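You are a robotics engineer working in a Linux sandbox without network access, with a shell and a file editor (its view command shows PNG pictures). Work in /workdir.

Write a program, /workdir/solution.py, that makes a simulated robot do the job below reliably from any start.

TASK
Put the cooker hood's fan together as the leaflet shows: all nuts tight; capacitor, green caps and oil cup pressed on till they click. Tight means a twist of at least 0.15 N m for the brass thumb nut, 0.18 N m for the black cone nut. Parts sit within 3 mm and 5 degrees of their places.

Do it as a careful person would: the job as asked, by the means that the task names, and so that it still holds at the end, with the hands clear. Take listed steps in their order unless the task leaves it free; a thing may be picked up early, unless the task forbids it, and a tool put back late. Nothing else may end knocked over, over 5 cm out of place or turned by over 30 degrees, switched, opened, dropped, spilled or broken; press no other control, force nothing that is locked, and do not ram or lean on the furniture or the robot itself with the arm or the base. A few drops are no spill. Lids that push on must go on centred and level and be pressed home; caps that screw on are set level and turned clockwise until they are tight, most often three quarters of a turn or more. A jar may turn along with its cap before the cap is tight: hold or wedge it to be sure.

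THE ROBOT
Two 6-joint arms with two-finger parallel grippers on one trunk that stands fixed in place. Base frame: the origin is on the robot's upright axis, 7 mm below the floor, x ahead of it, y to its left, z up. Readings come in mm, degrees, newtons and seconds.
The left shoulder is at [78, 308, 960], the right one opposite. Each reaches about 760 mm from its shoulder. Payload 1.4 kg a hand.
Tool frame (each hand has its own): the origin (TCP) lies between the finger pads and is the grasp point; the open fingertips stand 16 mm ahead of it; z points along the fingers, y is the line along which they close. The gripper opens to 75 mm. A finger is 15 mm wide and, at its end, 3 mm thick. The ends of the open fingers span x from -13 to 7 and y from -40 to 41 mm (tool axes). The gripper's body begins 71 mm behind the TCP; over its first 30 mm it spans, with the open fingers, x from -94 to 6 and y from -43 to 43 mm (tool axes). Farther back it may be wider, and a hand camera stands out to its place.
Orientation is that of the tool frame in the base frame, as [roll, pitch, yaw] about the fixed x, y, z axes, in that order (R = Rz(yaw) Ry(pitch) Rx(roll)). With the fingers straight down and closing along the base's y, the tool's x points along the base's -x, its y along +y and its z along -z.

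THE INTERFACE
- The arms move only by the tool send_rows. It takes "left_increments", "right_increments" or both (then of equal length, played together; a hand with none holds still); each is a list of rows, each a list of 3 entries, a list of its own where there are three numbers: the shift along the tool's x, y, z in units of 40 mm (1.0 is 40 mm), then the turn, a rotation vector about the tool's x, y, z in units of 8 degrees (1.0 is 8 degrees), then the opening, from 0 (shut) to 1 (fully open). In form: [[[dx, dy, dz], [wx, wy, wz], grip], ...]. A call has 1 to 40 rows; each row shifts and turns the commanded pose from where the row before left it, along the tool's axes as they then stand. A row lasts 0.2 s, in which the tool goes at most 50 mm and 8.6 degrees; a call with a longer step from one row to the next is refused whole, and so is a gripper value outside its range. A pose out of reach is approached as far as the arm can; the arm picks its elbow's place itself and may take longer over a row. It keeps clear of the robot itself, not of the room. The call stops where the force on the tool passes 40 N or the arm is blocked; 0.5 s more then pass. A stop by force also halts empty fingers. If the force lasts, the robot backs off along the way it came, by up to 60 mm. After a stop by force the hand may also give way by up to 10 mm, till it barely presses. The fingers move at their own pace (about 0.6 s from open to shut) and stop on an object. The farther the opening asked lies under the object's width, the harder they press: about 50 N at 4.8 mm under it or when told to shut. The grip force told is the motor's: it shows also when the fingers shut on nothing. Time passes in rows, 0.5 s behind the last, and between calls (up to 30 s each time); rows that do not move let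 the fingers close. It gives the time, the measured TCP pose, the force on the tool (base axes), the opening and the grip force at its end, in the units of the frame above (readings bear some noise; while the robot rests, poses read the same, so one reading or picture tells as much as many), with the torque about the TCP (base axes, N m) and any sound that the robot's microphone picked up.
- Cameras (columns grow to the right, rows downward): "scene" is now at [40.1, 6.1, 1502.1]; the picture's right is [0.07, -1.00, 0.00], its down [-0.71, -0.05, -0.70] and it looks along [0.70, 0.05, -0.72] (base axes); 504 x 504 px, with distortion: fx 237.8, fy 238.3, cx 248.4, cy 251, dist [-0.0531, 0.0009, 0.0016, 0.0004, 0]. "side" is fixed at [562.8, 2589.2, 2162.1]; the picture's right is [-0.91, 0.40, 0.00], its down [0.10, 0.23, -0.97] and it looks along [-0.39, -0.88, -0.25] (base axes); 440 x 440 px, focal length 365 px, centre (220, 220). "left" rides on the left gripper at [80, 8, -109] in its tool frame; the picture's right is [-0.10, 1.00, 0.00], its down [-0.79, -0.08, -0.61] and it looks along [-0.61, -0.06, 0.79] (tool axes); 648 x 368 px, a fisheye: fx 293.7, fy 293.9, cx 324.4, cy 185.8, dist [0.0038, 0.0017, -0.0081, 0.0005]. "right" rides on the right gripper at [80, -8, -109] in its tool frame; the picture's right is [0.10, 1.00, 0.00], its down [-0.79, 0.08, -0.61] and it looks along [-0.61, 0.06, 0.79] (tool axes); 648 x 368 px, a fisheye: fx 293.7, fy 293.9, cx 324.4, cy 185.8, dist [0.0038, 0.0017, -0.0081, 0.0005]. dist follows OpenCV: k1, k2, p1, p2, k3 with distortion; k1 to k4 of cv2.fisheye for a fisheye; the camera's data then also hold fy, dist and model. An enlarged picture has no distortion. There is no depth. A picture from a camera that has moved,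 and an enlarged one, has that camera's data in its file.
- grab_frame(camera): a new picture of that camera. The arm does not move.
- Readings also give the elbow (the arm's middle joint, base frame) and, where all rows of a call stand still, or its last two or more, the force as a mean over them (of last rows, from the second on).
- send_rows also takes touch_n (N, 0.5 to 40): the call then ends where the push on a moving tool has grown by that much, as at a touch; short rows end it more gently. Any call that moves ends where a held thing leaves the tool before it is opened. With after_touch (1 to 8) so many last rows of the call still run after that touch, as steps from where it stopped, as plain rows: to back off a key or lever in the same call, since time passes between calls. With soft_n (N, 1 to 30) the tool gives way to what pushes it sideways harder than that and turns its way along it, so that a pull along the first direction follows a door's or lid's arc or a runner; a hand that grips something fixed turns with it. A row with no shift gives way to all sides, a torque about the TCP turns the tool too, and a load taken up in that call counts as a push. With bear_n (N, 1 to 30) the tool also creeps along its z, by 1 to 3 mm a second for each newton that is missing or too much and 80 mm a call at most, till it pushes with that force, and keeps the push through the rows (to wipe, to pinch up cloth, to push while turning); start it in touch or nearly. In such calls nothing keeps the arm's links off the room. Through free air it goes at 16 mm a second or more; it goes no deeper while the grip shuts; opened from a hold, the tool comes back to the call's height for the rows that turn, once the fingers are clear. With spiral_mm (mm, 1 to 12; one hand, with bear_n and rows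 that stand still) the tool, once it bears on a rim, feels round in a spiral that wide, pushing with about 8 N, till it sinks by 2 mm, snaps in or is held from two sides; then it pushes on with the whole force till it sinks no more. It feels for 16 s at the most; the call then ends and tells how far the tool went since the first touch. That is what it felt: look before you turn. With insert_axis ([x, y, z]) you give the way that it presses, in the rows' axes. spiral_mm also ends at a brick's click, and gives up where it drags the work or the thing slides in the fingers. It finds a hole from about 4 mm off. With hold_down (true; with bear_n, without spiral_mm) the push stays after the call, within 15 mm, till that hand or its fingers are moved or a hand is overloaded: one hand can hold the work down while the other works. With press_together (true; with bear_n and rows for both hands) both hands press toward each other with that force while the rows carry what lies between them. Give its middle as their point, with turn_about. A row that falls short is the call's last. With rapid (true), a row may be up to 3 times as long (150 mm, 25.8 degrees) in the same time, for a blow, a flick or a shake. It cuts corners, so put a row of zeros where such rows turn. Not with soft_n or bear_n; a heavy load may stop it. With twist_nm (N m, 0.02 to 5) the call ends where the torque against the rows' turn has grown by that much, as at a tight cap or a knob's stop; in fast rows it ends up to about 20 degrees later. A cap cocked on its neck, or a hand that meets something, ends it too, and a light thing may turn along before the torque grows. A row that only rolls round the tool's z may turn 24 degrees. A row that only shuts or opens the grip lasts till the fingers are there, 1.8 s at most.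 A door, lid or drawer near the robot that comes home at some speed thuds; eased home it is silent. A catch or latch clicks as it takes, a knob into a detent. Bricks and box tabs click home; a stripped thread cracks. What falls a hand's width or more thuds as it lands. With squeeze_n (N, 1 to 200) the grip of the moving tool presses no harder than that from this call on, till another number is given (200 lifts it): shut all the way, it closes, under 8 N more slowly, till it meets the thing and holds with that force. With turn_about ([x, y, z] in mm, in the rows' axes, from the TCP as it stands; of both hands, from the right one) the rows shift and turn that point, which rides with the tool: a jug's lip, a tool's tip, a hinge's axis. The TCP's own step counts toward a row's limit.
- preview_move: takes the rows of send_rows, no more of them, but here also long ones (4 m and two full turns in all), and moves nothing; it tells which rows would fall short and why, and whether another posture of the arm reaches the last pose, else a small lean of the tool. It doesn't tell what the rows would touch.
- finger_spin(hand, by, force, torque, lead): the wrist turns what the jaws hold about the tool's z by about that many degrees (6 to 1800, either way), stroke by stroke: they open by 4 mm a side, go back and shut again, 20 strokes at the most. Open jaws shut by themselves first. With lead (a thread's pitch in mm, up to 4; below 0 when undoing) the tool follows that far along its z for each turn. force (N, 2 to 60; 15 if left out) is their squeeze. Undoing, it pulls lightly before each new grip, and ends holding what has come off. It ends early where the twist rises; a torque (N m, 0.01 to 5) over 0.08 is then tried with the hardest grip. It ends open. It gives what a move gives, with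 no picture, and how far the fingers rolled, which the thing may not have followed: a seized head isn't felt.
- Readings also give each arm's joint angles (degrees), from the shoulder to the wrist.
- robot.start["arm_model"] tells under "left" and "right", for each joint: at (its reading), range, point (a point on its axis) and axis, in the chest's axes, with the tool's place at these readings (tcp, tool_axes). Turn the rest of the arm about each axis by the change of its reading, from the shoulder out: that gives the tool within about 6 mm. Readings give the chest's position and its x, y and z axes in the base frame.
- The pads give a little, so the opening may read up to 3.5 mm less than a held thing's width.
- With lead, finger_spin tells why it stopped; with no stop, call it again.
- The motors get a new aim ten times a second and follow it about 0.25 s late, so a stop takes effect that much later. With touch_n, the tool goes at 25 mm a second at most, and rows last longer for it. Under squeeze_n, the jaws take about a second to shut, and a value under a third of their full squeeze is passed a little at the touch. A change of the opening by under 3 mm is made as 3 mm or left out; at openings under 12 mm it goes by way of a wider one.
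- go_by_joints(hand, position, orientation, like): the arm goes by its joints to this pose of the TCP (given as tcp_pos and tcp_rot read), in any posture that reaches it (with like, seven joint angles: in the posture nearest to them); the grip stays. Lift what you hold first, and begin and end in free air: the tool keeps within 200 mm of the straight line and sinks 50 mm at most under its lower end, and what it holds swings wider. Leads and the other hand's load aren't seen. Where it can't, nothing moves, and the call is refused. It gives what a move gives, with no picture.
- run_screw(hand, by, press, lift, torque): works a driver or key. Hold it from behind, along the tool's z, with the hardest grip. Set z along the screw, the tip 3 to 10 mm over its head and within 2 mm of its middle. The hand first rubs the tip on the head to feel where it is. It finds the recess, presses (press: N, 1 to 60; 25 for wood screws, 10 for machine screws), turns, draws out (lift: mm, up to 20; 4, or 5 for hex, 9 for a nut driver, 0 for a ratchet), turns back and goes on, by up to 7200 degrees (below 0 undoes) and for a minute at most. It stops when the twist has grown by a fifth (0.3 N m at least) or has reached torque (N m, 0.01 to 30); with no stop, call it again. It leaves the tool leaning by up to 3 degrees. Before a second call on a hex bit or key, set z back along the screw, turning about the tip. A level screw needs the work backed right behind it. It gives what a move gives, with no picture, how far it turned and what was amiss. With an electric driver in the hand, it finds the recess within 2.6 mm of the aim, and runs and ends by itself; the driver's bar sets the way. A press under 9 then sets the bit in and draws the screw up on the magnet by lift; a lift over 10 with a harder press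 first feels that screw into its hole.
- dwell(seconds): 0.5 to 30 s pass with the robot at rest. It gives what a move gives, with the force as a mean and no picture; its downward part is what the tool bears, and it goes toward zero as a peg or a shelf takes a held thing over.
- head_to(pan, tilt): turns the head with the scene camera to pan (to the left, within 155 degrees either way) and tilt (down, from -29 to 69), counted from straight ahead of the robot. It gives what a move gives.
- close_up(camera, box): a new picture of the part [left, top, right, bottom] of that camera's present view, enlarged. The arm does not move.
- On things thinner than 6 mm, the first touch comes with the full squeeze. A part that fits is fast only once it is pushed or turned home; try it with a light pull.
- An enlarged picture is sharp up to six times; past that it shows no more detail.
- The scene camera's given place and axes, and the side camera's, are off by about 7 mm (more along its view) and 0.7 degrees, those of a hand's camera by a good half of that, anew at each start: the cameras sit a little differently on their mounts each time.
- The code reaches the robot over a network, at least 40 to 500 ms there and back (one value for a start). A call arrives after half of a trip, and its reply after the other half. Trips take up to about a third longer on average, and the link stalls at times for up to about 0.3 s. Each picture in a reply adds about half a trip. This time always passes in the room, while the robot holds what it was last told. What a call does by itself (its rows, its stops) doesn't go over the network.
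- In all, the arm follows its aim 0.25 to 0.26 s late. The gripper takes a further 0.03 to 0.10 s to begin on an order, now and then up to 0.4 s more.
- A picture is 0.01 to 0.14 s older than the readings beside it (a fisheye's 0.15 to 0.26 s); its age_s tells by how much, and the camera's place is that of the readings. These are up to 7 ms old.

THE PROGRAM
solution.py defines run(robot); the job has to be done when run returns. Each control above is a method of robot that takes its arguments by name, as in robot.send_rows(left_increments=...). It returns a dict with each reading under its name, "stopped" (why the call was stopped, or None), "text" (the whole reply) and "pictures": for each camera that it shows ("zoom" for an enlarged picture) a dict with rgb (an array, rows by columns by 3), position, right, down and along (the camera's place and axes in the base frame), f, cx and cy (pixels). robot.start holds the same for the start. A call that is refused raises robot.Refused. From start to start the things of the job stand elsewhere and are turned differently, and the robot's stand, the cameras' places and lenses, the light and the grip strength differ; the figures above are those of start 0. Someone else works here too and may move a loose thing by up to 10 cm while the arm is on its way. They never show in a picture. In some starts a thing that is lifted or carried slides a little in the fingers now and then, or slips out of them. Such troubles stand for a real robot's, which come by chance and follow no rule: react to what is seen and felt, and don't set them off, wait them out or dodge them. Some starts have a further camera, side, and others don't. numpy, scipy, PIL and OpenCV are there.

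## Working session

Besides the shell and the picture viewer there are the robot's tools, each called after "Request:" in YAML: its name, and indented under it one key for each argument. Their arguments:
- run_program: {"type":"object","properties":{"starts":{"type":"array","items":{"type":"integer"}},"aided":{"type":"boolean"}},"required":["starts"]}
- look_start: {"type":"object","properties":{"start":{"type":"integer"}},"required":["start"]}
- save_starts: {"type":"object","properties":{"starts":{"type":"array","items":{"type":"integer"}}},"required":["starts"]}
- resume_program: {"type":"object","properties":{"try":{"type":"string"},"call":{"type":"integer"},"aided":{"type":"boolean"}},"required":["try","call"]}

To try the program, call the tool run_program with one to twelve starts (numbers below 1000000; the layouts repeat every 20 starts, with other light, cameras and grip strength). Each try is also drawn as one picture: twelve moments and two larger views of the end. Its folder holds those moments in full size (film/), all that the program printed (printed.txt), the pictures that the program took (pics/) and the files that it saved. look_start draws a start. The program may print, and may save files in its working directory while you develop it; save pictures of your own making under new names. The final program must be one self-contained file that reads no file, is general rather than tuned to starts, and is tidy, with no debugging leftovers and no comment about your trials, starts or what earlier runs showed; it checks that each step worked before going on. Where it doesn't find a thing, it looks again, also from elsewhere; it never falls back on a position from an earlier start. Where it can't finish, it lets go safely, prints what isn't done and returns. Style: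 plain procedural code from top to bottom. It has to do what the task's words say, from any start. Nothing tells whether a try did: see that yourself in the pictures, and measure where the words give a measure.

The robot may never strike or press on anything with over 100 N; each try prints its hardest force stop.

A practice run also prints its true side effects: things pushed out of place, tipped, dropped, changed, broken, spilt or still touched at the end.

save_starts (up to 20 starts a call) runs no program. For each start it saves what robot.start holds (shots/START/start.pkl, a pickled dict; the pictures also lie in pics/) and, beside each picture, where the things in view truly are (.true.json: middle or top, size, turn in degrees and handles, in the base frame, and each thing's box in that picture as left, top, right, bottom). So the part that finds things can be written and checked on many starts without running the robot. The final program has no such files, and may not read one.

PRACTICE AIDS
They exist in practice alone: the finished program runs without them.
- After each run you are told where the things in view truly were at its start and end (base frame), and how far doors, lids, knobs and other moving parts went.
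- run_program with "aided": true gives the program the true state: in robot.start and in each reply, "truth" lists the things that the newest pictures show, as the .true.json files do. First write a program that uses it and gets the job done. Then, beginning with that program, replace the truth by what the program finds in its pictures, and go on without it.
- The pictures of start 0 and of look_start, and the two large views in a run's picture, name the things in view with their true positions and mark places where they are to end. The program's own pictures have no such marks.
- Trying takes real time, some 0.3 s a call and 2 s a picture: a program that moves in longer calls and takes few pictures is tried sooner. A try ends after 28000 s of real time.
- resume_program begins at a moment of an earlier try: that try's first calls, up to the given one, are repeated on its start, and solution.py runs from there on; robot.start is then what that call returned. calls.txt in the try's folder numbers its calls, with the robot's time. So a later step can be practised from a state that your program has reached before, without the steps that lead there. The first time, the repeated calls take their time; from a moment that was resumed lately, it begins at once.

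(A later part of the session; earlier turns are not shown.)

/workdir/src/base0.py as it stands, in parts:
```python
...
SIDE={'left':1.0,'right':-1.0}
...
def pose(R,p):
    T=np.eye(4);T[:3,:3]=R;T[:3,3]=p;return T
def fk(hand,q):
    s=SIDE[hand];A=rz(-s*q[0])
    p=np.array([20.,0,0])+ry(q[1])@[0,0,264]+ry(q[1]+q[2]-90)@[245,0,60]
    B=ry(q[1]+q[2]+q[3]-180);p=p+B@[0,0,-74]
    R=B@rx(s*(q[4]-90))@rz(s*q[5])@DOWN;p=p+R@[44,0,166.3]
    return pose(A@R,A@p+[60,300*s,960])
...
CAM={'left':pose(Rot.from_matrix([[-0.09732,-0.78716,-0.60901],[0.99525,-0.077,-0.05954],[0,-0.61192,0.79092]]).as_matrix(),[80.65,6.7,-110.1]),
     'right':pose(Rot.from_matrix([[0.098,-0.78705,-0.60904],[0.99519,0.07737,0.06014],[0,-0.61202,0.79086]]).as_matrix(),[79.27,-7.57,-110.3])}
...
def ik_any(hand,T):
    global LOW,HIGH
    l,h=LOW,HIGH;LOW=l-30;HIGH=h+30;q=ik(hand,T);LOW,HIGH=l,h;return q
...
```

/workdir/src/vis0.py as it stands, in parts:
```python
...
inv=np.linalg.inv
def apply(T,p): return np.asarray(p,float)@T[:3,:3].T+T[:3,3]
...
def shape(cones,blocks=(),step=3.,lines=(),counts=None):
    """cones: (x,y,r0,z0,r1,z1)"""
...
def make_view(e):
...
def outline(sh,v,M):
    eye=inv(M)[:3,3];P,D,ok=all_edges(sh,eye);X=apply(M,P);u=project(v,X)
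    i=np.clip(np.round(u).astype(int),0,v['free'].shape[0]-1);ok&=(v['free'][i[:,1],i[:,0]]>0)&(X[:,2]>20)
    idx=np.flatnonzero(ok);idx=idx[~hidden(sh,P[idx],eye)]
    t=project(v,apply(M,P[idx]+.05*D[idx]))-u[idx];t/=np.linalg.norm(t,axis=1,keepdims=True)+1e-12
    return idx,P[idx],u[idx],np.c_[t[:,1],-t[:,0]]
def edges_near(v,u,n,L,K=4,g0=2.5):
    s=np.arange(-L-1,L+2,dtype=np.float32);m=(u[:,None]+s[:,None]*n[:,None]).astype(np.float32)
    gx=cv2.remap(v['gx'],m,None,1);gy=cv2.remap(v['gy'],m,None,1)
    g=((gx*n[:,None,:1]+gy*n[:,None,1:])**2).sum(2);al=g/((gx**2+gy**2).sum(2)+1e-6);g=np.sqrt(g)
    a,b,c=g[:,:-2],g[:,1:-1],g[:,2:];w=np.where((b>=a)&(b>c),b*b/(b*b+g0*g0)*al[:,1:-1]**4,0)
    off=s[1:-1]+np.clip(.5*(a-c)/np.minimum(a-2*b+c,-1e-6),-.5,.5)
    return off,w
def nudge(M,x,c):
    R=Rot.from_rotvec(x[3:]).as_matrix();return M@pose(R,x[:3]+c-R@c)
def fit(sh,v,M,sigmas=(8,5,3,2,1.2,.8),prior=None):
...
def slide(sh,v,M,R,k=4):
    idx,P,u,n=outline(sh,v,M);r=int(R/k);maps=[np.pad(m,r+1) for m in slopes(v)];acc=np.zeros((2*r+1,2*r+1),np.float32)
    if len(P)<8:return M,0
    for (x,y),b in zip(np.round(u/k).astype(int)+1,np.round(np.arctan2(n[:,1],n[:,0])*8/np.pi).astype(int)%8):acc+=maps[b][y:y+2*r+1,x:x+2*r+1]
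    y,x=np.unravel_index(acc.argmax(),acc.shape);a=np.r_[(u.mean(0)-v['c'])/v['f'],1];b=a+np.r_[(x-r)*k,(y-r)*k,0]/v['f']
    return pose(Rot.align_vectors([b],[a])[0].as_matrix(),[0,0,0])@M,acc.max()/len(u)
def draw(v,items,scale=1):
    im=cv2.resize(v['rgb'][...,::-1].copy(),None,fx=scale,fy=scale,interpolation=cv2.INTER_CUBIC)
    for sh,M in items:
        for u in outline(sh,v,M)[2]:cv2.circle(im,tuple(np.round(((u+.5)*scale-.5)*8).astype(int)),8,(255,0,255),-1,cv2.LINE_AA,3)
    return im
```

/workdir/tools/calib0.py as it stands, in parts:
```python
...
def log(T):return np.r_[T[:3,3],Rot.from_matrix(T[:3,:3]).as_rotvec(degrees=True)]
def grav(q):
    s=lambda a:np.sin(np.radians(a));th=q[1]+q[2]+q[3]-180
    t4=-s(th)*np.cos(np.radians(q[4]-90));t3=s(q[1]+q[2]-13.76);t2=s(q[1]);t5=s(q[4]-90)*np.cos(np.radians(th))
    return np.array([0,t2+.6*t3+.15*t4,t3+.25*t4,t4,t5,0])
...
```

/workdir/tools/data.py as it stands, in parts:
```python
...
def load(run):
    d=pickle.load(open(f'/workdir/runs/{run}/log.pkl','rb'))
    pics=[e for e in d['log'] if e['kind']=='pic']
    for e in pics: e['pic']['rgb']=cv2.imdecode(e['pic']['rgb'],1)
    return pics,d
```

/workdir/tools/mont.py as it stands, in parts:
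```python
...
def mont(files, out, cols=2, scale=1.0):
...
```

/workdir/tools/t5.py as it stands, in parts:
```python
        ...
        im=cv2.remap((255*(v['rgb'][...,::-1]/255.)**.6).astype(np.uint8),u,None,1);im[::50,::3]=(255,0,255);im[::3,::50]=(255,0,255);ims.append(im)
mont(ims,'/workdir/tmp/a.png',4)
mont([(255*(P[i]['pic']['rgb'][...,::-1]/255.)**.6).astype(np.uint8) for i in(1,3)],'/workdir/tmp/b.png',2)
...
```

Request:
run_program:
  starts: [0,3,4,5,7,8,10,12,14,16,18,19]
  aided: true

```text
start 0: the program ran to its end; ended at 111 s after 64 calls; force stops 0; side effects: none; picture: runs/007_start0/film.png
truly, at the start (base frame, mm): fan back plate middle [544.0, 72.0, 812.0], turned -88.0 degrees; fan motor middle [473.0, -179.0, 794.0], turned -84.0 degrees; rubber mount middle [342.0, 222.0, 753.0], turned -1.0 degrees; rubber mount middle [308.0, 516.0, 753.0], turned 102.0 degrees; rubber mount middle [396.0, 344.0, 763.0], turned 98.0 degrees; white shaft spacer middle [420.0, -320.0, 763.0], turned -28.0 degrees; fan impeller middle [618.0, -148.0, 778.0], turned 107.0 degrees; fan housing middle [526.0, 424.0, 818.0], turned -84.0 degrees; grease guard middle [686.0, -360.0, 778.0], turned -135.0 degrees; brass thumb nut middle [357.0, 481.0, 766.0], turned -172.0 degrees; brass thumb nut middle [444.0, 562.0, 756.0], turned -107.0 degrees; brass thumb nut middle [380.0, 442.0, 766.0], turned 92.0 degrees; black cone nut middle [416.0, -430.0, 767.0], turned -109.0 degrees; green push cap middle [408.0, 195.0, 755.0], turned 5.0 degrees; green push cap middle [638.0, 298.0, 766.0], turned -145.0 degrees; green push cap middle [320.0, 377.0, 756.0], turned 121.0 degrees
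truly, at the end (base frame, mm): fan back plate middle [544.0, 72.0, 812.0], turned -88.0 degrees; fan motor middle [473.0, -179.0, 794.0], turned -84.0 degrees; rubber mount middle [342.0, 222.0, 753.0], turned -1.0 degrees; rubber mount middle [308.0, 516.0, 753.0], turned 102.0 degrees; rubber mount middle [396.0, 344.0, 763.0], turned 98.0 degrees; white shaft spacer middle [420.0, -320.0, 763.0], turned -28.0 degrees; fan impeller middle [618.0, -148.0, 778.0], turned 107.0 degrees; fan housing middle [526.0, 424.0, 818.0], turned -84.0 degrees; grease guard middle [686.0, -360.0, 778.0], turned -135.0 degrees; brass thumb nut middle [357.0, 481.0, 766.0], turned -172.0 degrees; brass thumb nut middle [444.0, 562.0, 756.0], turned -107.0 degrees; brass thumb nut middle [380.0, 442.0, 766.0], turned 92.0 degrees; black cone nut middle [416.0, -430.0, 767.0], turned -109.0 degrees; green push cap middle [408.0, 195.0, 755.0], turned 5.0 degrees; green push cap middle [638.0, 298.0, 766.0], turned -145.0 degrees; green push cap middle [320.0, 377.0, 756.0], turned 121.0 degrees

start 3: the program ran to its end; ended at 96 s after 64 calls; force stops 0; side effects: none; picture: runs/007_start3/film.png
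truly, at the start (base frame, mm): fan back plate middle [517.0, -14.0, 814.0], turned -86.0 degrees; fan motor middle [366.0, -259.0, 796.0], turned 54.0 degrees; rubber mount middle [314.0, 131.0, 758.0], turned -85.0 degrees; rubber mount middle [494.0, 131.0, 765.0], turned 179.0 degrees; rubber mount middle [433.0, 464.0, 755.0], turned 95.0 degrees; white shaft spacer middle [578.0, -346.0, 765.0], turned 101.0 degrees; fan impeller middle [585.0, -257.0, 780.0], turned -90.0 degrees; fan housing middle [513.0, 323.0, 820.0], turned -88.0 degrees; grease guard middle [682.0, -461.0, 777.0], turned 36.0 degrees; brass thumb nut middle [343.0, 275.0, 768.0], turned -24.0 degrees; brass thumb nut middle [387.0, 481.0, 758.0], turned 109.0 degrees; brass thumb nut middle [324.0, 345.0, 768.0], turned -129.0 degrees; black cone nut middle [411.0, -518.0, 768.0], turned -64.0 degrees; green push cap middle [359.0, 174.0, 768.0], turned 123.0 degrees; green push cap middle [605.0, 174.0, 768.0], turned -16.0 degrees; green push cap middle [340.0, 223.0, 768.0], turned -105.0 degrees
truly, at the end (base frame, mm): fan back plate middle [517.0, -14.0, 814.0], turned -86.0 degrees; fan motor middle [366.0, -259.0, 796.0], turned 54.0 degrees; rubber mount middle [314.0, 131.0, 758.0], turned -85.0 degrees; rubber mount middle [494.0, 131.0, 765.0], turned 179.0 degrees; rubber mount middle [433.0, 464.0, 755.0], turned 95.0 degrees; white shaft spacer middle [578.0, -346.0, 765.0], turned 101.0 degrees; fan impeller middle [585.0, -257.0, 780.0], turned -90.0 degrees; fan housing middle [513.0, 323.0, 820.0], turned -88.0 degrees; grease guard middle [682.0, -461.0, 777.0], turned 36.0 degrees; brass thumb nut middle [343.0, 275.0, 768.0], turned -24.0 degrees; brass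 thumb nut middle [387.0, 481.0, 758.0], turned 109.0 degrees; brass thumb nut middle [324.0, 345.0, 768.0], turned -129.0 degrees; black cone nut middle [411.0, -518.0, 768.0], turned -64.0 degrees; green push cap middle [359.0, 174.0, 768.0], turned 123.0 degrees; green push cap middle [605.0, 174.0, 768.0], turned -16.0 degrees; green push cap middle [340.0, 223.0, 768.0], turned -105.0 degrees

start 4: the program ran to its end; ended at 108 s after 64 calls; force stops 0; side effects: none; picture: runs/007_start4/film.png
truly, at the start (base frame, mm): fan back plate middle [502.0, 215.0, 812.0], turned -79.0 degrees; fan motor middle [458.0, -35.0, 794.0], turned -78.0 degrees; rubber mount middle [292.0, 313.0, 753.0], turned -115.0 degrees; rubber mount middle [278.0, 372.0, 753.0], turned 106.0 degrees; rubber mount middle [305.0, 464.0, 763.0], turned -78.0 degrees; white shaft spacer middle [415.0, -289.0, 753.0], turned -166.0 degrees; fan impeller middle [626.0, 11.0, 778.0], turned -78.0 degrees; fan housing middle [454.0, 565.0, 818.0], turned -78.0 degrees; grease guard middle [704.0, -120.0, 778.0], turned 97.0 degrees; brass thumb nut middle [295.0, 517.0, 766.0], turned -78.0 degrees; brass thumb nut middle [284.0, 568.0, 766.0], turned -78.0 degrees; brass thumb nut middle [274.0, 619.0, 766.0], turned -78.0 degrees; black cone nut middle [427.0, -154.0, 772.0], turned 32.0 degrees; green push cap middle [365.0, 369.0, 766.0], turned 94.0 degrees; green push cap middle [479.0, 338.0, 756.0], turned -5.0 degrees; green push cap middle [452.0, 433.0, 766.0], turned 53.0 degrees
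truly, at the end (base frame, mm): fan back plate middle [502.0, 215.0, 812.0], turned -79.0 degrees; fan motor middle [458.0, -35.0, 794.0], turned -78.0 degrees; rubber mount middle [292.0, 313.0, 753.0], turned -115.0 degrees; rubber mount middle [278.0, 372.0, 753.0], turned 106.0 degrees; rubber mount middle [305.0, 464.0, 763.0], turned -78.0 degrees; white shaft spacer middle [415.0, -289.0, 753.0], turned -166.0 degrees; fan impeller middle [626.0, 11.0, 778.0], turned -78.0 degrees; fan housing middle [454.0, 565.0, 818.0], turned -78.0 degrees; grease guard middle [704.0, -120.0, 778.0], turned 97.0 degrees; brass thumb nut middle [295.0, 517.0, 766.0], turned -78.0 degrees; brass thumb nut middle [284.0, 568.0, 766.0], turned -78.0 degrees; brass thumb nut middle [274.0, 619.0, 766.0], turned -78.0 degrees; black cone nut middle [427.0, -154.0, 772.0], turned 32.0 degrees; green push cap middle [365.0, 369.0, 766.0], turned 94.0 degrees; green push cap middle [479.0, 338.0, 756.0], turned -5.0 degrees; green push cap middle [452.0, 433.0, 766.0], turned 53.0 degrees

start 5: the program ran to its end; ended at 106 s after 64 calls; force stops 0; side effects: none; picture: runs/007_start5/film.png
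truly, at the start (base frame, mm): fan back plate middle [427.0, 80.0, 804.0], turned 100.0 degrees; fan motor middle [375.0, -165.0, 786.0], turned -81.0 degrees; rubber mount middle [179.0, 528.0, 745.0], turned 58.0 degrees; rubber mount middle [293.0, 225.0, 755.0], turned -69.0 degrees; rubber mount middle [275.0, 390.0, 755.0], turned 38.0 degrees; white shaft spacer middle [399.0, -352.0, 755.0], turned -63.0 degrees; fan impeller middle [547.0, -102.0, 770.0], turned -83.0 degrees; fan housing middle [444.0, 504.0, 810.0], turned 4.0 degrees; grease guard middle [663.0, -328.0, 767.0], turned -171.0 degrees; brass thumb nut middle [259.0, 539.0, 748.0], turned -57.0 degrees; brass thumb nut middle [236.0, 436.0, 758.0], turned -82.0 degrees; brass thumb nut middle [297.0, 469.0, 758.0], turned -120.0 degrees; black cone nut middle [333.0, -290.0, 764.0], turned 166.0 degrees; green push cap middle [581.0, 257.0, 747.0], turned 89.0 degrees; green push cap middle [323.0, 278.0, 758.0], turned 114.0 degrees; green push cap middle [450.0, 292.0, 758.0], turned 19.0 degrees
truly, at the end (base frame, mm): fan back plate middle [427.0, 80.0, 804.0], turned 100.0 degrees; fan motor middle [375.0, -165.0, 786.0], turned -81.0 degrees; rubber mount middle [179.0, 528.0, 745.0], turned 58.0 degrees; rubber mount middle [293.0, 225.0, 755.0], turned -69.0 degrees; rubber mount middle [275.0, 390.0, 755.0], turned 38.0 degrees; white shaft spacer middle [399.0, -352.0, 755.0], turned -63.0 degrees; fan impeller middle [547.0, -102.0, 770.0], turned -83.0 degrees; fan housing middle [444.0, 504.0, 810.0], turned 4.0 degrees; grease guard middle [663.0, -328.0, 767.0], turned -171.0 degrees; brass thumb nut middle [259.0, 539.0, 748.0], turned -57.0 degrees; brass thumb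 nut middle [236.0, 436.0, 758.0], turned -82.0 degrees; brass thumb nut middle [297.0, 469.0, 758.0], turned -120.0 degrees; black cone nut middle [333.0, -290.0, 764.0], turned 166.0 degrees; green push cap middle [581.0, 257.0, 747.0], turned 89.0 degrees; green push cap middle [323.0, 278.0, 758.0], turned 114.0 degrees; green push cap middle [450.0, 292.0, 758.0], turned 19.0 degrees

start 7: the program ran to its end; ended at 114 s after 64 calls; force stops 0; side effects: none; picture: runs/007_start7/film.png
truly, at the start (base frame, mm): fan back plate middle [581.0, -62.0, 797.0], turned -99.0 degrees; fan motor middle [464.0, -303.0, 778.0], turned -45.0 degrees; rubber mount middle [417.0, 285.0, 741.0], turned 85.0 degrees; rubber mount middle [423.0, 113.0, 748.0], turned 141.0 degrees; rubber mount middle [475.0, 286.0, 748.0], turned 176.0 degrees; white shaft spacer middle [360.0, -454.0, 741.0], turned -75.0 degrees; fan impeller middle [629.0, -284.0, 763.0], turned -94.0 degrees; fan housing middle [621.0, 288.0, 803.0], turned -94.0 degrees; grease guard middle [619.0, -484.0, 763.0], turned 102.0 degrees; brass thumb nut middle [462.0, 437.0, 742.0], turned -92.0 degrees; brass thumb nut middle [474.0, 350.0, 751.0], turned 131.0 degrees; brass thumb nut middle [531.0, 453.0, 741.0], turned -22.0 degrees; black cone nut middle [502.0, -536.0, 751.0], turned -41.0 degrees; green push cap middle [453.0, 199.0, 751.0], turned -71.0 degrees; green push cap middle [408.0, 183.0, 741.0], turned 53.0 degrees; green push cap middle [673.0, 107.0, 751.0], turned 95.0 degrees
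truly, at the end (base frame, mm): fan back plate middle [581.0, -62.0, 797.0], turned -99.0 degrees; fan motor middle [464.0, -303.0, 778.0], turned -45.0 degrees; rubber mount middle [417.0, 285.0, 741.0], turned 85.0 degrees; rubber mount middle [423.0, 113.0, 748.0], turned 141.0 degrees; rubber mount middle [475.0, 286.0, 748.0], turned 176.0 degrees; white shaft spacer middle [360.0, -454.0, 741.0], turned -75.0 degrees; fan impeller middle [629.0, -284.0, 763.0], turned -94.0 degrees; fan housing middle [621.0, 288.0, 803.0], turned -94.0 degrees; grease guard middle [619.0, -484.0, 763.0], turned 102.0 degrees; brass thumb nut middle [462.0, 437.0, 742.0], turned -92.0 degrees; brass thumb nut middle [474.0, 350.0, 751.0], turned 131.0 degrees; brass thumb nut middle [531.0, 453.0, 741.0], turned -22.0 degrees; black cone nut middle [502.0, -536.0, 751.0], turned -41.0 degrees; green push cap middle [453.0, 199.0, 751.0], turned -71.0 degrees; green push cap middle [408.0, 183.0, 741.0], turned 53.0 degrees; green push cap middle [673.0, 107.0, 751.0], turned 95.0 degrees

start 8: the program ran to its end; ended at 98 s after 64 calls; force stops 0; side effects: none; picture: runs/007_start8/film.png
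truly, at the start (base frame, mm): fan back plate middle [521.0, 174.0, 796.0], turned 179.0 degrees; fan motor middle [419.0, -76.0, 778.0], turned -92.0 degrees; rubber mount middle [364.0, 300.0, 737.0], turned -126.0 degrees; rubber mount middle [630.0, 329.0, 747.0], turned -10.0 degrees; rubber mount middle [405.0, 453.0, 747.0], turned -91.0 degrees; white shaft spacer middle [494.0, -171.0, 747.0], turned 177.0 degrees; fan impeller middle [581.0, -54.0, 762.0], turned 15.0 degrees; fan housing middle [577.0, 561.0, 802.0], turned 75.0 degrees; grease guard middle [492.0, -326.0, 761.0], turned 82.0 degrees; brass thumb nut middle [406.0, 507.0, 750.0], turned -91.0 degrees; brass thumb nut middle [407.0, 559.0, 750.0], turned -91.0 degrees; brass thumb nut middle [392.0, 641.0, 750.0], turned 137.0 degrees; black cone nut middle [434.0, -187.0, 756.0], turned -92.0 degrees; green push cap middle [484.0, 355.0, 750.0], turned -91.0 degrees; green push cap middle [366.0, 584.0, 740.0], turned 47.0 degrees; green push cap middle [676.0, 329.0, 750.0], turned -121.0 degrees
truly, at the end (base frame, mm): fan back plate middle [521.0, 174.0, 796.0], turned 179.0 degrees; fan motor middle [419.0, -76.0, 778.0], turned -92.0 degrees; rubber mount middle [364.0, 300.0, 737.0], turned -126.0 degrees; rubber mount middle [630.0, 329.0, 747.0], turned -10.0 degrees; rubber mount middle [405.0, 453.0, 747.0], turned -91.0 degrees; white shaft spacer middle [494.0, -171.0, 747.0], turned 177.0 degrees; fan impeller middle [581.0, -54.0, 762.0], turned 15.0 degrees; fan housing middle [577.0, 561.0, 802.0], turned 75.0 degrees; grease guard middle [492.0, -326.0, 761.0], turned 82.0 degrees; brass thumb nut middle [406.0, 507.0, 750.0], turned -91.0 degrees; brass thumb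 nut middle [407.0, 559.0, 750.0], turned -91.0 degrees; brass thumb nut middle [392.0, 641.0, 750.0], turned 137.0 degrees; black cone nut middle [434.0, -187.0, 756.0], turned -92.0 degrees; green push cap middle [484.0, 355.0, 750.0], turned -91.0 degrees; green push cap middle [366.0, 584.0, 740.0], turned 47.0 degrees; green push cap middle [676.0, 329.0, 750.0], turned -121.0 degrees

start 10: the program ran to its end; ended at 100 s after 64 calls; force stops 0; side effects: none; picture: runs/007_start10/film.png
truly, at the start (base frame, mm): fan back plate middle [537.0, -28.0, 813.0], turned -100.0 degrees; fan motor middle [352.0, -245.0, 794.0], turned 23.0 degrees; rubber mount middle [362.0, 135.0, 754.0], turned -99.0 degrees; rubber mount middle [366.0, 193.0, 758.0], turned 65.0 degrees; rubber mount middle [530.0, 327.0, 764.0], turned -158.0 degrees; white shaft spacer middle [301.0, -373.0, 754.0], turned 27.0 degrees; fan impeller middle [585.0, -270.0, 779.0], turned -171.0 degrees; fan housing middle [689.0, 355.0, 819.0], turned -175.0 degrees; grease guard middle [576.0, -464.0, 779.0], turned -131.0 degrees; brass thumb nut middle [479.0, 266.0, 767.0], turned 158.0 degrees; brass thumb nut middle [430.0, 456.0, 767.0], turned -138.0 degrees; brass thumb nut middle [526.0, 368.0, 767.0], turned 86.0 degrees; black cone nut middle [359.0, -369.0, 773.0], turned -56.0 degrees; green push cap middle [616.0, 182.0, 767.0], turned -125.0 degrees; green push cap middle [447.0, 221.0, 767.0], turned 50.0 degrees; green push cap middle [519.0, 242.0, 767.0], turned -13.0 degrees
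truly, at the end (base frame, mm): fan back plate middle [537.0, -28.0, 813.0], turned -100.0 degrees; fan motor middle [352.0, -245.0, 794.0], turned 23.0 degrees; rubber mount middle [362.0, 135.0, 754.0], turned -99.0 degrees; rubber mount middle [366.0, 193.0, 758.0], turned 65.0 degrees; rubber mount middle [530.0, 327.0, 764.0], turned -158.0 degrees; white shaft spacer middle [301.0, -373.0, 754.0], turned 27.0 degrees; fan impeller middle [585.0, -270.0, 779.0], turned -171.0 degrees; fan housing middle [689.0, 355.0, 819.0], turned -175.0 degrees; grease guard middle [576.0, -464.0, 779.0], turned -131.0 degrees; brass thumb nut middle [479.0, 266.0, 767.0], turned 158.0 degrees; brass thumb nut middle [430.0, 456.0, 767.0], turned -138.0 degrees; brass thumb nut middle [526.0, 368.0, 767.0], turned 86.0 degrees; black cone nut middle [359.0, -369.0, 773.0], turned -56.0 degrees; green push cap middle [616.0, 182.0, 767.0], turned -125.0 degrees; green push cap middle [447.0, 221.0, 767.0], turned 50.0 degrees; green push cap middle [519.0, 242.0, 767.0], turned -13.0 degrees

start 12: the program ran to its end; ended at 117 s after 64 calls; force stops 0; side effects: none; picture: runs/007_start12/film.png
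truly, at the start (base frame, mm): fan back plate middle [522.0, 198.0, 812.0], turned 13.0 degrees; fan motor middle [458.0, -152.0, 793.0], turned -170.0 degrees; rubber mount middle [429.0, 432.0, 763.0], turned 71.0 degrees; rubber mount middle [294.0, 382.0, 753.0], turned -114.0 degrees; rubber mount middle [347.0, 664.0, 753.0], turned 31.0 degrees; white shaft spacer middle [373.0, 26.0, 753.0], turned -135.0 degrees; fan impeller middle [645.0, -14.0, 778.0], turned -78.0 degrees; fan housing middle [556.0, 573.0, 818.0], turned -164.0 degrees; grease guard middle [737.0, -208.0, 778.0], turned -54.0 degrees; brass thumb nut middle [305.0, 648.0, 756.0], turned 36.0 degrees; brass thumb nut middle [338.0, 533.0, 766.0], turned 42.0 degrees; brass thumb nut middle [272.0, 606.0, 766.0], turned -168.0 degrees; black cone nut middle [446.0, -315.0, 762.0], turned -58.0 degrees; green push cap middle [371.0, 423.0, 766.0], turned 146.0 degrees; green push cap middle [595.0, 407.0, 766.0], turned 154.0 degrees; green push cap middle [389.0, 351.0, 766.0], turned -106.0 degrees
truly, at the end (base frame, mm): fan back plate middle [522.0, 198.0, 812.0], turned 13.0 degrees; fan motor middle [458.0, -152.0, 793.0], turned -170.0 degrees; rubber mount middle [429.0, 432.0, 763.0], turned 71.0 degrees; rubber mount middle [294.0, 382.0, 753.0], turned -114.0 degrees; rubber mount middle [347.0, 664.0, 753.0], turned 31.0 degrees; white shaft spacer middle [373.0, 26.0, 753.0], turned -135.0 degrees; fan impeller middle [645.0, -14.0, 778.0], turned -78.0 degrees; fan housing middle [556.0, 573.0, 818.0], turned -164.0 degrees; grease guard middle [737.0, -208.0, 778.0], turned -54.0 degrees; brass thumb nut middle [305.0, 648.0, 756.0], turned 36.0 degrees; brass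 thumb nut middle [338.0, 533.0, 766.0], turned 42.0 degrees; brass thumb nut middle [272.0, 606.0, 766.0], turned -168.0 degrees; black cone nut middle [446.0, -315.0, 762.0], turned -58.0 degrees; green push cap middle [371.0, 423.0, 766.0], turned 146.0 degrees; green push cap middle [595.0, 407.0, 766.0], turned 154.0 degrees; green push cap middle [389.0, 351.0, 766.0], turned -106.0 degrees

start 14: the program ran to its end; ended at 99 s after 64 calls; force stops 0; side effects: none; picture: runs/007_start14/film.png
truly, at the start (base frame, mm): fan back plate middle [447.0, 201.0, 796.0], turned -82.0 degrees; fan motor middle [409.0, -7.0, 778.0], turned -84.0 degrees; rubber mount middle [407.0, 401.0, 747.0], turned 37.0 degrees; rubber mount middle [601.0, 394.0, 747.0], turned -27.0 degrees; rubber mount middle [367.0, 482.0, 747.0], turned -116.0 degrees; white shaft spacer middle [335.0, -115.0, 737.0], turned 165.0 degrees; fan impeller middle [589.0, -17.0, 762.0], turned -85.0 degrees; fan housing middle [590.0, 589.0, 802.0], turned 88.0 degrees; grease guard middle [609.0, -186.0, 762.0], turned -85.0 degrees; brass thumb nut middle [306.0, 557.0, 750.0], turned 61.0 degrees; brass thumb nut middle [295.0, 687.0, 740.0], turned -17.0 degrees; brass thumb nut middle [399.0, 679.0, 740.0], turned 11.0 degrees; black cone nut middle [516.0, -139.0, 756.0], turned -23.0 degrees; green push cap middle [296.0, 357.0, 740.0], turned 1.0 degrees; green push cap middle [490.0, 433.0, 750.0], turned 13.0 degrees; green push cap middle [461.0, 350.0, 750.0], turned -177.0 degrees
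truly, at the end (base frame, mm): fan back plate middle [447.0, 201.0, 796.0], turned -82.0 degrees; fan motor middle [409.0, -7.0, 778.0], turned -84.0 degrees; rubber mount middle [407.0, 401.0, 747.0], turned 37.0 degrees; rubber mount middle [601.0, 394.0, 747.0], turned -27.0 degrees; rubber mount middle [367.0, 482.0, 747.0], turned -116.0 degrees; white shaft spacer middle [335.0, -115.0, 737.0], turned 165.0 degrees; fan impeller middle [589.0, -17.0, 762.0], turned -85.0 degrees; fan housing middle [590.0, 589.0, 802.0], turned 88.0 degrees; grease guard middle [609.0, -186.0, 762.0], turned -85.0 degrees; brass thumb nut middle [306.0, 557.0, 750.0], turned 61.0 degrees; brass thumb nut middle [295.0, 687.0, 740.0], turned -17.0 degrees; brass thumb nut middle [399.0, 679.0, 740.0], turned 11.0 degrees; black cone nut middle [516.0, -139.0, 756.0], turned -23.0 degrees; green push cap middle [296.0, 357.0, 740.0], turned 1.0 degrees; green push cap middle [490.0, 433.0, 750.0], turned 13.0 degrees; green push cap middle [461.0, 350.0, 750.0], turned -177.0 degrees

start 16: the program ran to its end; ended at 100 s after 64 calls; force stops 0; side effects: none; picture: runs/007_start16/film.png
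truly, at the start (base frame, mm): fan back plate middle [614.0, 119.0, 814.0], turned 176.0 degrees; fan motor middle [401.0, -122.0, 796.0], turned 14.0 degrees; rubber mount middle [410.0, 255.0, 755.0], turned -114.0 degrees; rubber mount middle [656.0, 293.0, 765.0], turned 126.0 degrees; rubber mount middle [457.0, 399.0, 765.0], turned -92.0 degrees; white shaft spacer middle [456.0, -335.0, 765.0], turned 109.0 degrees; fan impeller middle [605.0, -143.0, 780.0], turned 167.0 degrees; fan housing middle [644.0, 496.0, 820.0], turned 129.0 degrees; grease guard middle [704.0, -336.0, 777.0], turned 17.0 degrees; brass thumb nut middle [459.0, 453.0, 768.0], turned -92.0 degrees; brass thumb nut middle [461.0, 545.0, 768.0], turned 25.0 degrees; brass thumb nut middle [460.0, 609.0, 758.0], turned 100.0 degrees; black cone nut middle [441.0, -246.0, 774.0], turned 71.0 degrees; green push cap middle [420.0, 423.0, 758.0], turned 72.0 degrees; green push cap middle [449.0, 312.0, 768.0], turned -84.0 degrees; green push cap middle [704.0, 272.0, 768.0], turned 51.0 degrees
truly, at the end (base frame, mm): fan back plate middle [614.0, 119.0, 814.0], turned 176.0 degrees; fan motor middle [401.0, -122.0, 796.0], turned 14.0 degrees; rubber mount middle [410.0, 255.0, 755.0], turned -114.0 degrees; rubber mount middle [656.0, 293.0, 765.0], turned 126.0 degrees; rubber mount middle [457.0, 399.0, 765.0], turned -92.0 degrees; white shaft spacer middle [456.0, -335.0, 765.0], turned 109.0 degrees; fan impeller middle [605.0, -143.0, 780.0], turned 167.0 degrees; fan housing middle [644.0, 496.0, 820.0], turned 129.0 degrees; grease guard middle [704.0, -336.0, 777.0], turned 17.0 degrees; brass thumb nut middle [459.0, 453.0, 768.0], turned -92.0 degrees; brass thumb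 nut middle [460.0, 609.0, 758.0], turned 100.0 degrees; black cone nut middle [441.0, -246.0, 774.0], turned 71.0 degrees; green push cap middle [420.0, 423.0, 758.0], turned 72.0 degrees; green push cap middle [449.0, 312.0, 768.0], turned -84.0 degrees; green push cap middle [704.0, 272.0, 768.0], turned 51.0 degrees; brown oil cup middle [526.0, -342.0, 774.0], turned -3.0 degrees

start 18: the program ran to its end; ended at 97 s after 64 calls; force stops 0; side effects: none; picture: runs/007_start18/film.png
truly, at the start (base frame, mm): fan back plate middle [454.0, 269.0, 807.0], turned -82.0 degrees; fan motor middle [324.0, 7.0, 789.0], turned -86.0 degrees; rubber mount middle [296.0, 470.0, 758.0], turned -146.0 degrees; rubber mount middle [237.0, 305.0, 748.0], turned -124.0 degrees; rubber mount middle [267.0, 734.0, 748.0], turned 107.0 degrees; white shaft spacer middle [396.0, -169.0, 758.0], turned 45.0 degrees; fan impeller middle [540.0, 47.0, 773.0], turned -83.0 degrees; fan housing middle [520.0, 657.0, 813.0], turned 74.0 degrees; grease guard middle [613.0, -183.0, 771.0], turned -9.0 degrees; brass thumb nut middle [253.0, 541.0, 761.0], turned 33.0 degrees; brass thumb nut middle [251.0, 623.0, 761.0], turned -83.0 degrees; brass thumb nut middle [230.0, 706.0, 761.0], turned -36.0 degrees; black cone nut middle [305.0, -207.0, 757.0], turned -145.0 degrees; green push cap middle [539.0, 455.0, 761.0], turned -75.0 degrees; green push cap middle [277.0, 409.0, 761.0], turned 3.0 degrees; green push cap middle [311.0, 420.0, 761.0], turned -61.0 degrees
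truly, at the end (base frame, mm): fan back plate middle [454.0, 269.0, 807.0], turned -82.0 degrees; fan motor middle [324.0, 7.0, 789.0], turned -86.0 degrees; rubber mount middle [296.0, 470.0, 758.0], turned -146.0 degrees; rubber mount middle [237.0, 305.0, 748.0], turned -124.0 degrees; rubber mount middle [267.0, 734.0, 748.0], turned 107.0 degrees; white shaft spacer middle [396.0, -169.0, 758.0], turned 45.0 degrees; fan impeller middle [540.0, 47.0, 773.0], turned -83.0 degrees; fan housing middle [520.0, 657.0, 813.0], turned 74.0 degrees; grease guard middle [613.0, -183.0, 771.0], turned -9.0 degrees; brass thumb nut middle [253.0, 541.0, 761.0], turned 33.0 degrees; brass thumb nut middle [251.0, 623.0, 761.0], turned -83.0 degrees; brass thumb nut middle [230.0, 706.0, 761.0], turned -36.0 degrees; black cone nut middle [305.0, -207.0, 757.0], turned -145.0 degrees; green push cap middle [539.0, 455.0, 761.0], turned -75.0 degrees; green push cap middle [277.0, 409.0, 761.0], turned 3.0 degrees; green push cap middle [311.0, 420.0, 761.0], turned -61.0 degrees

start 19: the program ran to its end; ended at 124 s after 64 calls; force stops 0; side effects: none; picture: runs/007_start19/film.png
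truly, at the start (base frame, mm): fan back plate middle [535.0, 235.0, 802.0], turned -83.0 degrees; fan motor middle [393.0, -27.0, 784.0], turned 17.0 degrees; rubber mount middle [378.0, 400.0, 753.0], turned -87.0 degrees; rubber mount middle [538.0, 383.0, 753.0], turned -26.0 degrees; rubber mount middle [337.0, 486.0, 753.0], turned 85.0 degrees; white shaft spacer middle [351.0, -198.0, 746.0], turned -86.0 degrees; fan impeller middle [572.0, -3.0, 768.0], turned -117.0 degrees; fan housing middle [494.0, 618.0, 808.0], turned -106.0 degrees; grease guard middle [659.0, -233.0, 766.0], turned 150.0 degrees; brass thumb nut middle [312.0, 537.0, 756.0], turned -84.0 degrees; brass thumb nut middle [306.0, 616.0, 756.0], turned 117.0 degrees; brass thumb nut middle [296.0, 693.0, 746.0], turned -96.0 degrees; black cone nut middle [469.0, -287.0, 751.0], turned -168.0 degrees; green push cap middle [607.0, 435.0, 756.0], turned 167.0 degrees; green push cap middle [283.0, 372.0, 746.0], turned -54.0 degrees; green push cap middle [554.0, 441.0, 756.0], turned -61.0 degrees
truly, at the end (base frame, mm): fan back plate middle [535.0, 235.0, 802.0], turned -83.0 degrees; fan motor middle [393.0, -27.0, 784.0], turned 17.0 degrees; rubber mount middle [378.0, 400.0, 753.0], turned -87.0 degrees; rubber mount middle [538.0, 383.0, 753.0], turned -26.0 degrees; rubber mount middle [337.0, 486.0, 753.0], turned 85.0 degrees; white shaft spacer middle [351.0, -198.0, 746.0], turned -86.0 degrees; fan impeller middle [572.0, -3.0, 768.0], turned -117.0 degrees; fan housing middle [494.0, 618.0, 808.0], turned -106.0 degrees; grease guard middle [659.0, -233.0, 766.0], turned 150.0 degrees; brass thumb nut middle [312.0, 537.0, 756.0], turned -84.0 degrees; brass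 thumb nut middle [306.0, 616.0, 756.0], turned 117.0 degrees; brass thumb nut middle [296.0, 693.0, 746.0], turned -96.0 degrees; black cone nut middle [469.0, -287.0, 751.0], turned -168.0 degrees; green push cap middle [607.0, 435.0, 756.0], turned 167.0 degrees; green push cap middle [283.0, 372.0, 746.0], turned -54.0 degrees; green push cap middle [554.0, 441.0, 756.0], turned -61.0 degrees
```

```bash
cd /workdir/tools
cat > t6.py <<'EOF'
from calib0 import *
import vis0
vis0.finger_pts=lambda w:[]
RUNS=['007_start%d'%s for s in(0,3,4,5,7,8,10,12,14,16,18,19)]
FP=dict(bx=-6.5,cx=-45,ax=5,a2x=7,ay=2.5,ex=7.5,ey=7.5,ez=-10,fx=10,fy=24,dx=10.5,dz=-56,tz=16)
def fingers(p,w,counts=None):
    L=[]
    for s in(1,-1):
        f=lambda x,y,z:(x,s*(w/2+y),z)
        L+=[(f(p['bx'],0,p['tz']),f(p['cx'],0,-40)),(f(p['bx']+1,0,p['tz']),f(p['ax']-1,0,p['tz'])),(f(p['ax'],.2,p['tz']),f(p['ax'],1,p['tz'])),(f(p['ax'],1,p['tz']),f(p['ax'],1.8,p['tz'])),
            (f(p['a2x'],p['ay'],13),f(p['ex'],p['ey'],p['ez'])),(f(p['ex'],p['ey'],p['ez']),f(p['fx'],p['fy'],-45)),(f(p['dx']-2,0,p['dz']),f(-15,0,p['dz']))]
    return shape([],[],1.5,L,counts)
ents=[e for r in RUNS for e in load(r)[0] if e['tag']=='fingers'];V=[make_view(e) for e in ents];Ms=[]
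for i in range(0,len(ents),3):
    e=ents[i+2];sh=fingers(FP,e['w']);M0=inv(CAM[e['hand']]);best=None
    for dz in range(-24,25,3):
        M=pose(np.eye(3),[0,0,dz])@M0;M2,s=slide(sh,V[i+2],M,70)
        if best is None or s>best[1]:best=(pose(M0[:3,:3],M2[:3,3]),s)
    Ms.append(fit(sh,V[i+2],best[0],(8,6,4,3))[0]);Ms[-1][:3,:3]=M0[:3,:3]
p=dict(FP);free=[k for k in p if k!='tz'];counts=fingers(p,0)['counts']
for sg in(6,5,4,3,3,2,2,1.5,1.5,1,1,1):
    H=np.eye(len(free))/4;g=np.zeros(len(free));back=[];sc=[]
    for j,M in enumerate(Ms):
        M0=inv(CAM[ents[3*j]['hand']]);x0=log(inv(M0)@M);x0[3:]=np.radians(x0[3:]);Pr=np.diag([1/5**2]*3+[1/.002**2]*3);HH=Pr.copy();b=-Pr@x0;B=0;s_=[]
        for i in range(3*j+1,3*j+3):
            v=V[i];w=ents[i]['w'];sh=fingers(p,w,counts);idx,P,u,n=outline(sh,v,M);off,ww=edges_near(v,u,n,int(3*sg)+1);pp=ww*np.exp(-.5*(off/sg)**2);t=pp.sum(1);res=(pp*off).sum(1)/(t+1e-9);wt=(t/(t+.25))[:,None]/sg**2;s_.append(pp.max(1).mean())
            X=apply(M,P);G=np.c_[n,-(n*X[:,:2]).sum(1)/X[:,2]]*(v['f']/X[:,2:])@M[:3,:3];J=np.c_[G,np.cross(P,G)]
            A=np.array([((fingers({**p,k:p[k]+.01},w,counts)['P'][idx]-P)*G).sum(1)/.01 for k in free]).T
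            HH+=J.T@(J*wt);b=b+(J*wt).T@res;B=B+A.T@(J*wt);H+=A.T@(A*wt);g+=(A*wt).T@res
        Hi=inv(HH);H-=B@Hi@B.T;g-=B@Hi@b;back.append((Hi,B,b));sc.append(np.mean(s_))
    x=np.linalg.solve(H,g)
    for k,d in zip(free,x):p[k]+=d
    for j,(Hi,B,b) in enumerate(back):Ms[j]=nudge(Ms[j],Hi@(b-B.T@x),np.zeros(3))
print({k:round(float(v),2) for k,v in p.items()},np.array(sc))
O=np.array([log(inv(CAM[ents[3*j]['hand']])@inv(M)) for j,M in enumerate(Ms)]);print(O[:8],O.mean(0),O.std(0))
mont([draw(V[i],[(fingers(p,ents[i]['w']),Ms[i//3])]) for i in(2,4,8)],'/workdir/tmp/a.png',3,.8)
EOF
python3 t6.py
```

```text
{'bx': -6.32, 'cx': -44.83, 'ax': 6.35, 'a2x': 6.86, 'ay': 2.97, 'ex': 7.03, 'ey': 7.28, 'ez': -11.59, 'fx': 6.91, 'fy': 21.47, 'dx': 10.5, 'dz': -58.29, 'tz': 16.0} [0.65 0.63 0.62 0.61 0.58 0.66 0.58 0.6  0.56 0.6  0.53 0.65 0.61 0.6  0.65 0.63 0.61 0.59 0.61 0.64 0.59 0.66 0.6  0.58]
[[-1.23  2.3   1.25  0.03  0.09 -0.25]
 [-3.14 -2.41 -1.29 -0.2   0.03 -0.3 ]
 [-2.66  0.68 20.67 -0.17 -0.1   0.04]
 [-4.63 -2.3  -3.89 -0.24  0.4   0.32]
 [-0.7   3.91  5.46 -0.13  0.04 -0.2 ]
 [ 1.83 -1.37  7.5   0.03  0.19  0.32]
 [ 3.38 -4.91  3.19  0.12 -0.16  0.1 ]
 [-1.32  0.6   0.7  -0.04 -0.01 -0.13]] [-0.51 -1.4   1.58 -0.01  0.04  0.03] [3.04 2.15 6.03 0.16 0.16 0.23]
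```

View /workdir/tmp/a.png

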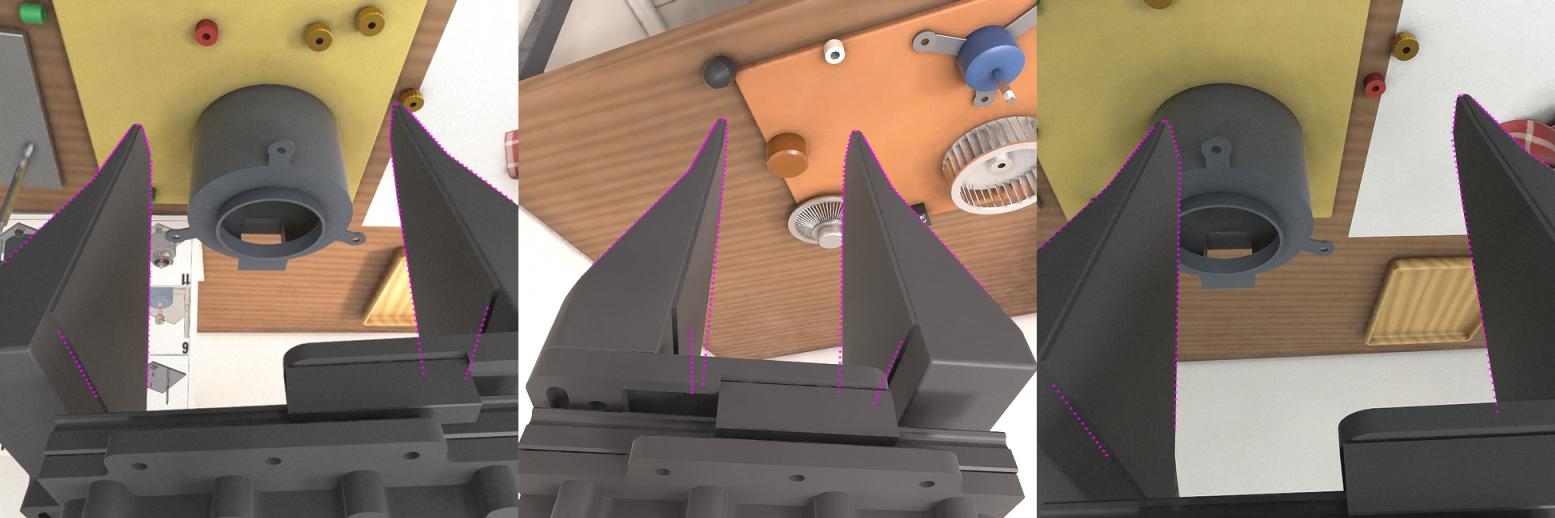

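```bash
cd /workdir/tools
cat > t7.py <<'EOF'
from calib0 import *
def jac(h,q):
    T=fk(h,q);J=[]
    for j in range(6):
        d=np.zeros(6);d[j]=1e-3;U=fk(h,q+d);J.append(np.r_[(U[:3,3]-T[:3,3])/1000,Rot.from_matrix(U[:3,:3]@T[:3,:3].T).as_rotvec()]/np.radians(1e-3))
    return np.array(J).T
for runs in(['004_start0','005_start0','007_start0'],['004_start3','007_start3'],['004_start5','007_start5'],['007_start16'],['007_start19']):
  for h in SIDE:
    D=[];Tq=[];G=[]
    for r in runs:
        for e in pickle.load(open(f'/workdir/runs/{r}/log.pkl','rb'))['log']:
            if e['kind']=='move' and e['hand']==h:
                q=ik_any(h,e['T']);D.append(ik_any(h,e['cmd'])-q);Tq.append(-jac(h,q).T@np.r_[e['F'],e['M']]);G.append(grav(q))
    D=np.array(D);Tq=np.array(Tq);G=np.array(G)
    k=(D*Tq).sum(0)/(D*D).sum(0);print(runs[0][4:],h[0],'kp',np.degrees(k).round(0),'res',(Tq-D*k).std(0),'lag+',np.array([np.median(D[D[:,j]>0,j]) for j in range(6)]),'lag-',np.array([np.median(D[D[:,j]<0,j]) for j in range(6)]))
EOF
python3 t7.py | sed 's/  */ /g'
```

```text
start0 l kp [ 15. -14. 43. -21. 1. 3.] res [0.28 0.36 0.54 0.6 0.14 0.11] lag+ [0.33 1.41 0.86 1.32 0.95 0.68] lag- [-0.34 -1.14 -1.46 -1.34 -1.09 -0.84]
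start0 r kp [ 9. -17. 43. -30. 0. 4.] res [0.4 0.45 0.74 0.76 0.11 0.15] lag+ [0.24 1.44 0.98 1.17 0.95 1.03] lag- [-0.32 -1.53 -1.15 -1.38 -0.86 -0.9 ]
start3 l kp [ 5. -18. 43. -25. 3. 5.] res [0.22 0.3 0.57 0.62 0.11 0.1 ] lag+ [0.3 1.43 0.91 1.07 0.92 0.77] lag- [-0.27 -1.08 -0.95 -1.26 -0.75 -0.87]
start3 r kp [ 15. -12. 47. -20. -1. 5.] res [0.29 0.32 0.61 0.7 0.12 0.1 ] lag+ [0.27 1.04 0.74 1.21 0.86 0.51] lag- [-0.64 -1.08 -1.08 -1.4 -1.01 -0.69]
start5 l kp [ 12. -10. 42. -6. -0. 2.] res [0.22 0.36 0.46 0.62 0.1 0.07] lag+ [0.29 1.03 0.7 1.2 0.94 0.76] lag- [-0.38 -0.96 -1.22 -1.23 -0.86 -0.77]
start5 r kp [ 12. -16. 48. -16. 1. 4.] res [0.28 0.35 0.53 0.67 0.12 0.09] lag+ [0.31 1.16 0.86 0.89 0.87 1.02] lag- [-0.39 -0.95 -1.13 -1.29 -1.09 -0.72]
start16 l kp [ 9. -14. 41. -9. 9. 3.] res [0.31 0.35 0.33 0.56 0.12 0.08] lag+ [0.4 1.48 0.72 1.05 0.13 0.68] lag- [-0.44 -0.59 -1.48 -1.29 -0.77 -0.87]
start16 r kp [ 15. -12. 33. -9. -5. 3.] res [0.41 0.33 0.41 0.76 0.14 0.1 ] lag+ [0.34 2.02 0.51 1.36 0.42 0.78] lag- [-0.42 -0.78 -1.75 -1.02 -0.82 -0.65]
start19 l kp [ 2. -9. 33. -12. 1. 2.] res [0.15 0.35 0.39 0.52 0.09 0.08] lag+ [0.4 1.37 0.79 0.9 0.12 0.7 ] lag- [-0.35 -0.84 -1.03 -0.8 -0.9 -0.57]
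start19 r kp [ 12. -12. 33. -26. -1. 2.] res [0.27 0.43 0.53 0.65 0.1 0.1 ] lag+ [0.14 1.67 0.72 1.76 0.43 0.73] lag- [-0.27 -0.62 -1.69 -0.52 -0.98 -0.69]
```

```bash
cd /workdir/tools; python3 - <<'EOF' | sed 's/  */ /g'
s=open('t7.py').read().split("for runs in")[0];exec(s)
import glob
E=[]
for f in glob.glob('/workdir/runs/00[457]*/log.pkl'):
    for e in pickle.load(open(f,'rb'))['log']:
        if e['kind']=='move':
            h=e['hand'];q=ik_any(h,e['T']);E.append((jac(h,q),np.radians(ik_any(h,e['cmd'])-q),e['F'],e['M']))
print(len(E))
F=np.concatenate([e[2] for e in E]);M=np.concatenate([e[3] for e in E])
for name,fn in(('pos only',lambda J:np.linalg.pinv(J[:3].T)),('full',lambda J:inv(J.T)[:3]))+tuple((f'damp{l}',lambda J,l=l:(inv(J@J.T+np.diag([1e-4]*3+[l]*3))@J)[:3]) for l in(.01,.1,1,3,10)):
    A=np.vstack([-fn(J)*d for J,d,_,_ in E]);k=np.linalg.lstsq(A,F,rcond=None)[0];print(name,k,(F-A@k).std().round(2),F.std().round(2))
for name,fn in(('rot only',lambda J:np.linalg.pinv(J[3:].T)),('full',lambda J:inv(J.T)[3:]))+tuple((f'damp{l}',lambda J,l=l:(inv(J@J.T+np.diag([1e-4]*3+[l]*3))@J)[3:]) for l in(.1,1,3,10,30)):
    A=np.vstack([-fn(J)*d for J,d,_,_ in E]);k=np.linalg.lstsq(A,M,rcond=None)[0];print(name,k,(M-A@k).std().round(3),M.std().round(3))
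EOF
```

```text
622
pos only [12.53 10.72 58.05 -2.28 -2.62 23.92] 1.49 2.21
full [10.46 17.98 -1. 2.32 4.38 1.27] 1.54 2.21
damp0.01 [10.85 21.07 1.56 4.34 4.97 0.86] 1.34 2.21
damp0.1 [12.22 25. 14.26 8.52 6.16 1.08] 1.2 2.21
damp1 [12.22 17.08 41.68 0.2 -8.97 10.82] 1.44 2.21
damp3 [12.35 13.28 50.61 -1.96 -6.07 18.02] 1.48 2.21
damp10 [12.4 11.55 55.5 -2.33 -4.37 24.04] 1.49 2.21
rot only [-1.37 -0.01 1.63 7.3 2.27 2.3 ] 0.026 0.045
full [-1.05 -0.04 -0.35 1.26 2.25 0.97] 0.03 0.045
damp0.1 [-1.36 -0.29 -0.45 2.85 2.61 1.16] 0.027 0.045
damp1 [-3.68 0.54 -1.04 9.86 5.77 2.66] 0.027 0.045
damp3 [-7.9 2.69 -2.18 24.07 12.18 5.46] 0.027 0.045
damp10 [-21.55 9.44 -5.57 72.81 33.85 14.81] 0.027 0.045
damp30 [-59.98 28.07 -14.72 211.35 95.33 41.32] 0.028 0.045
```

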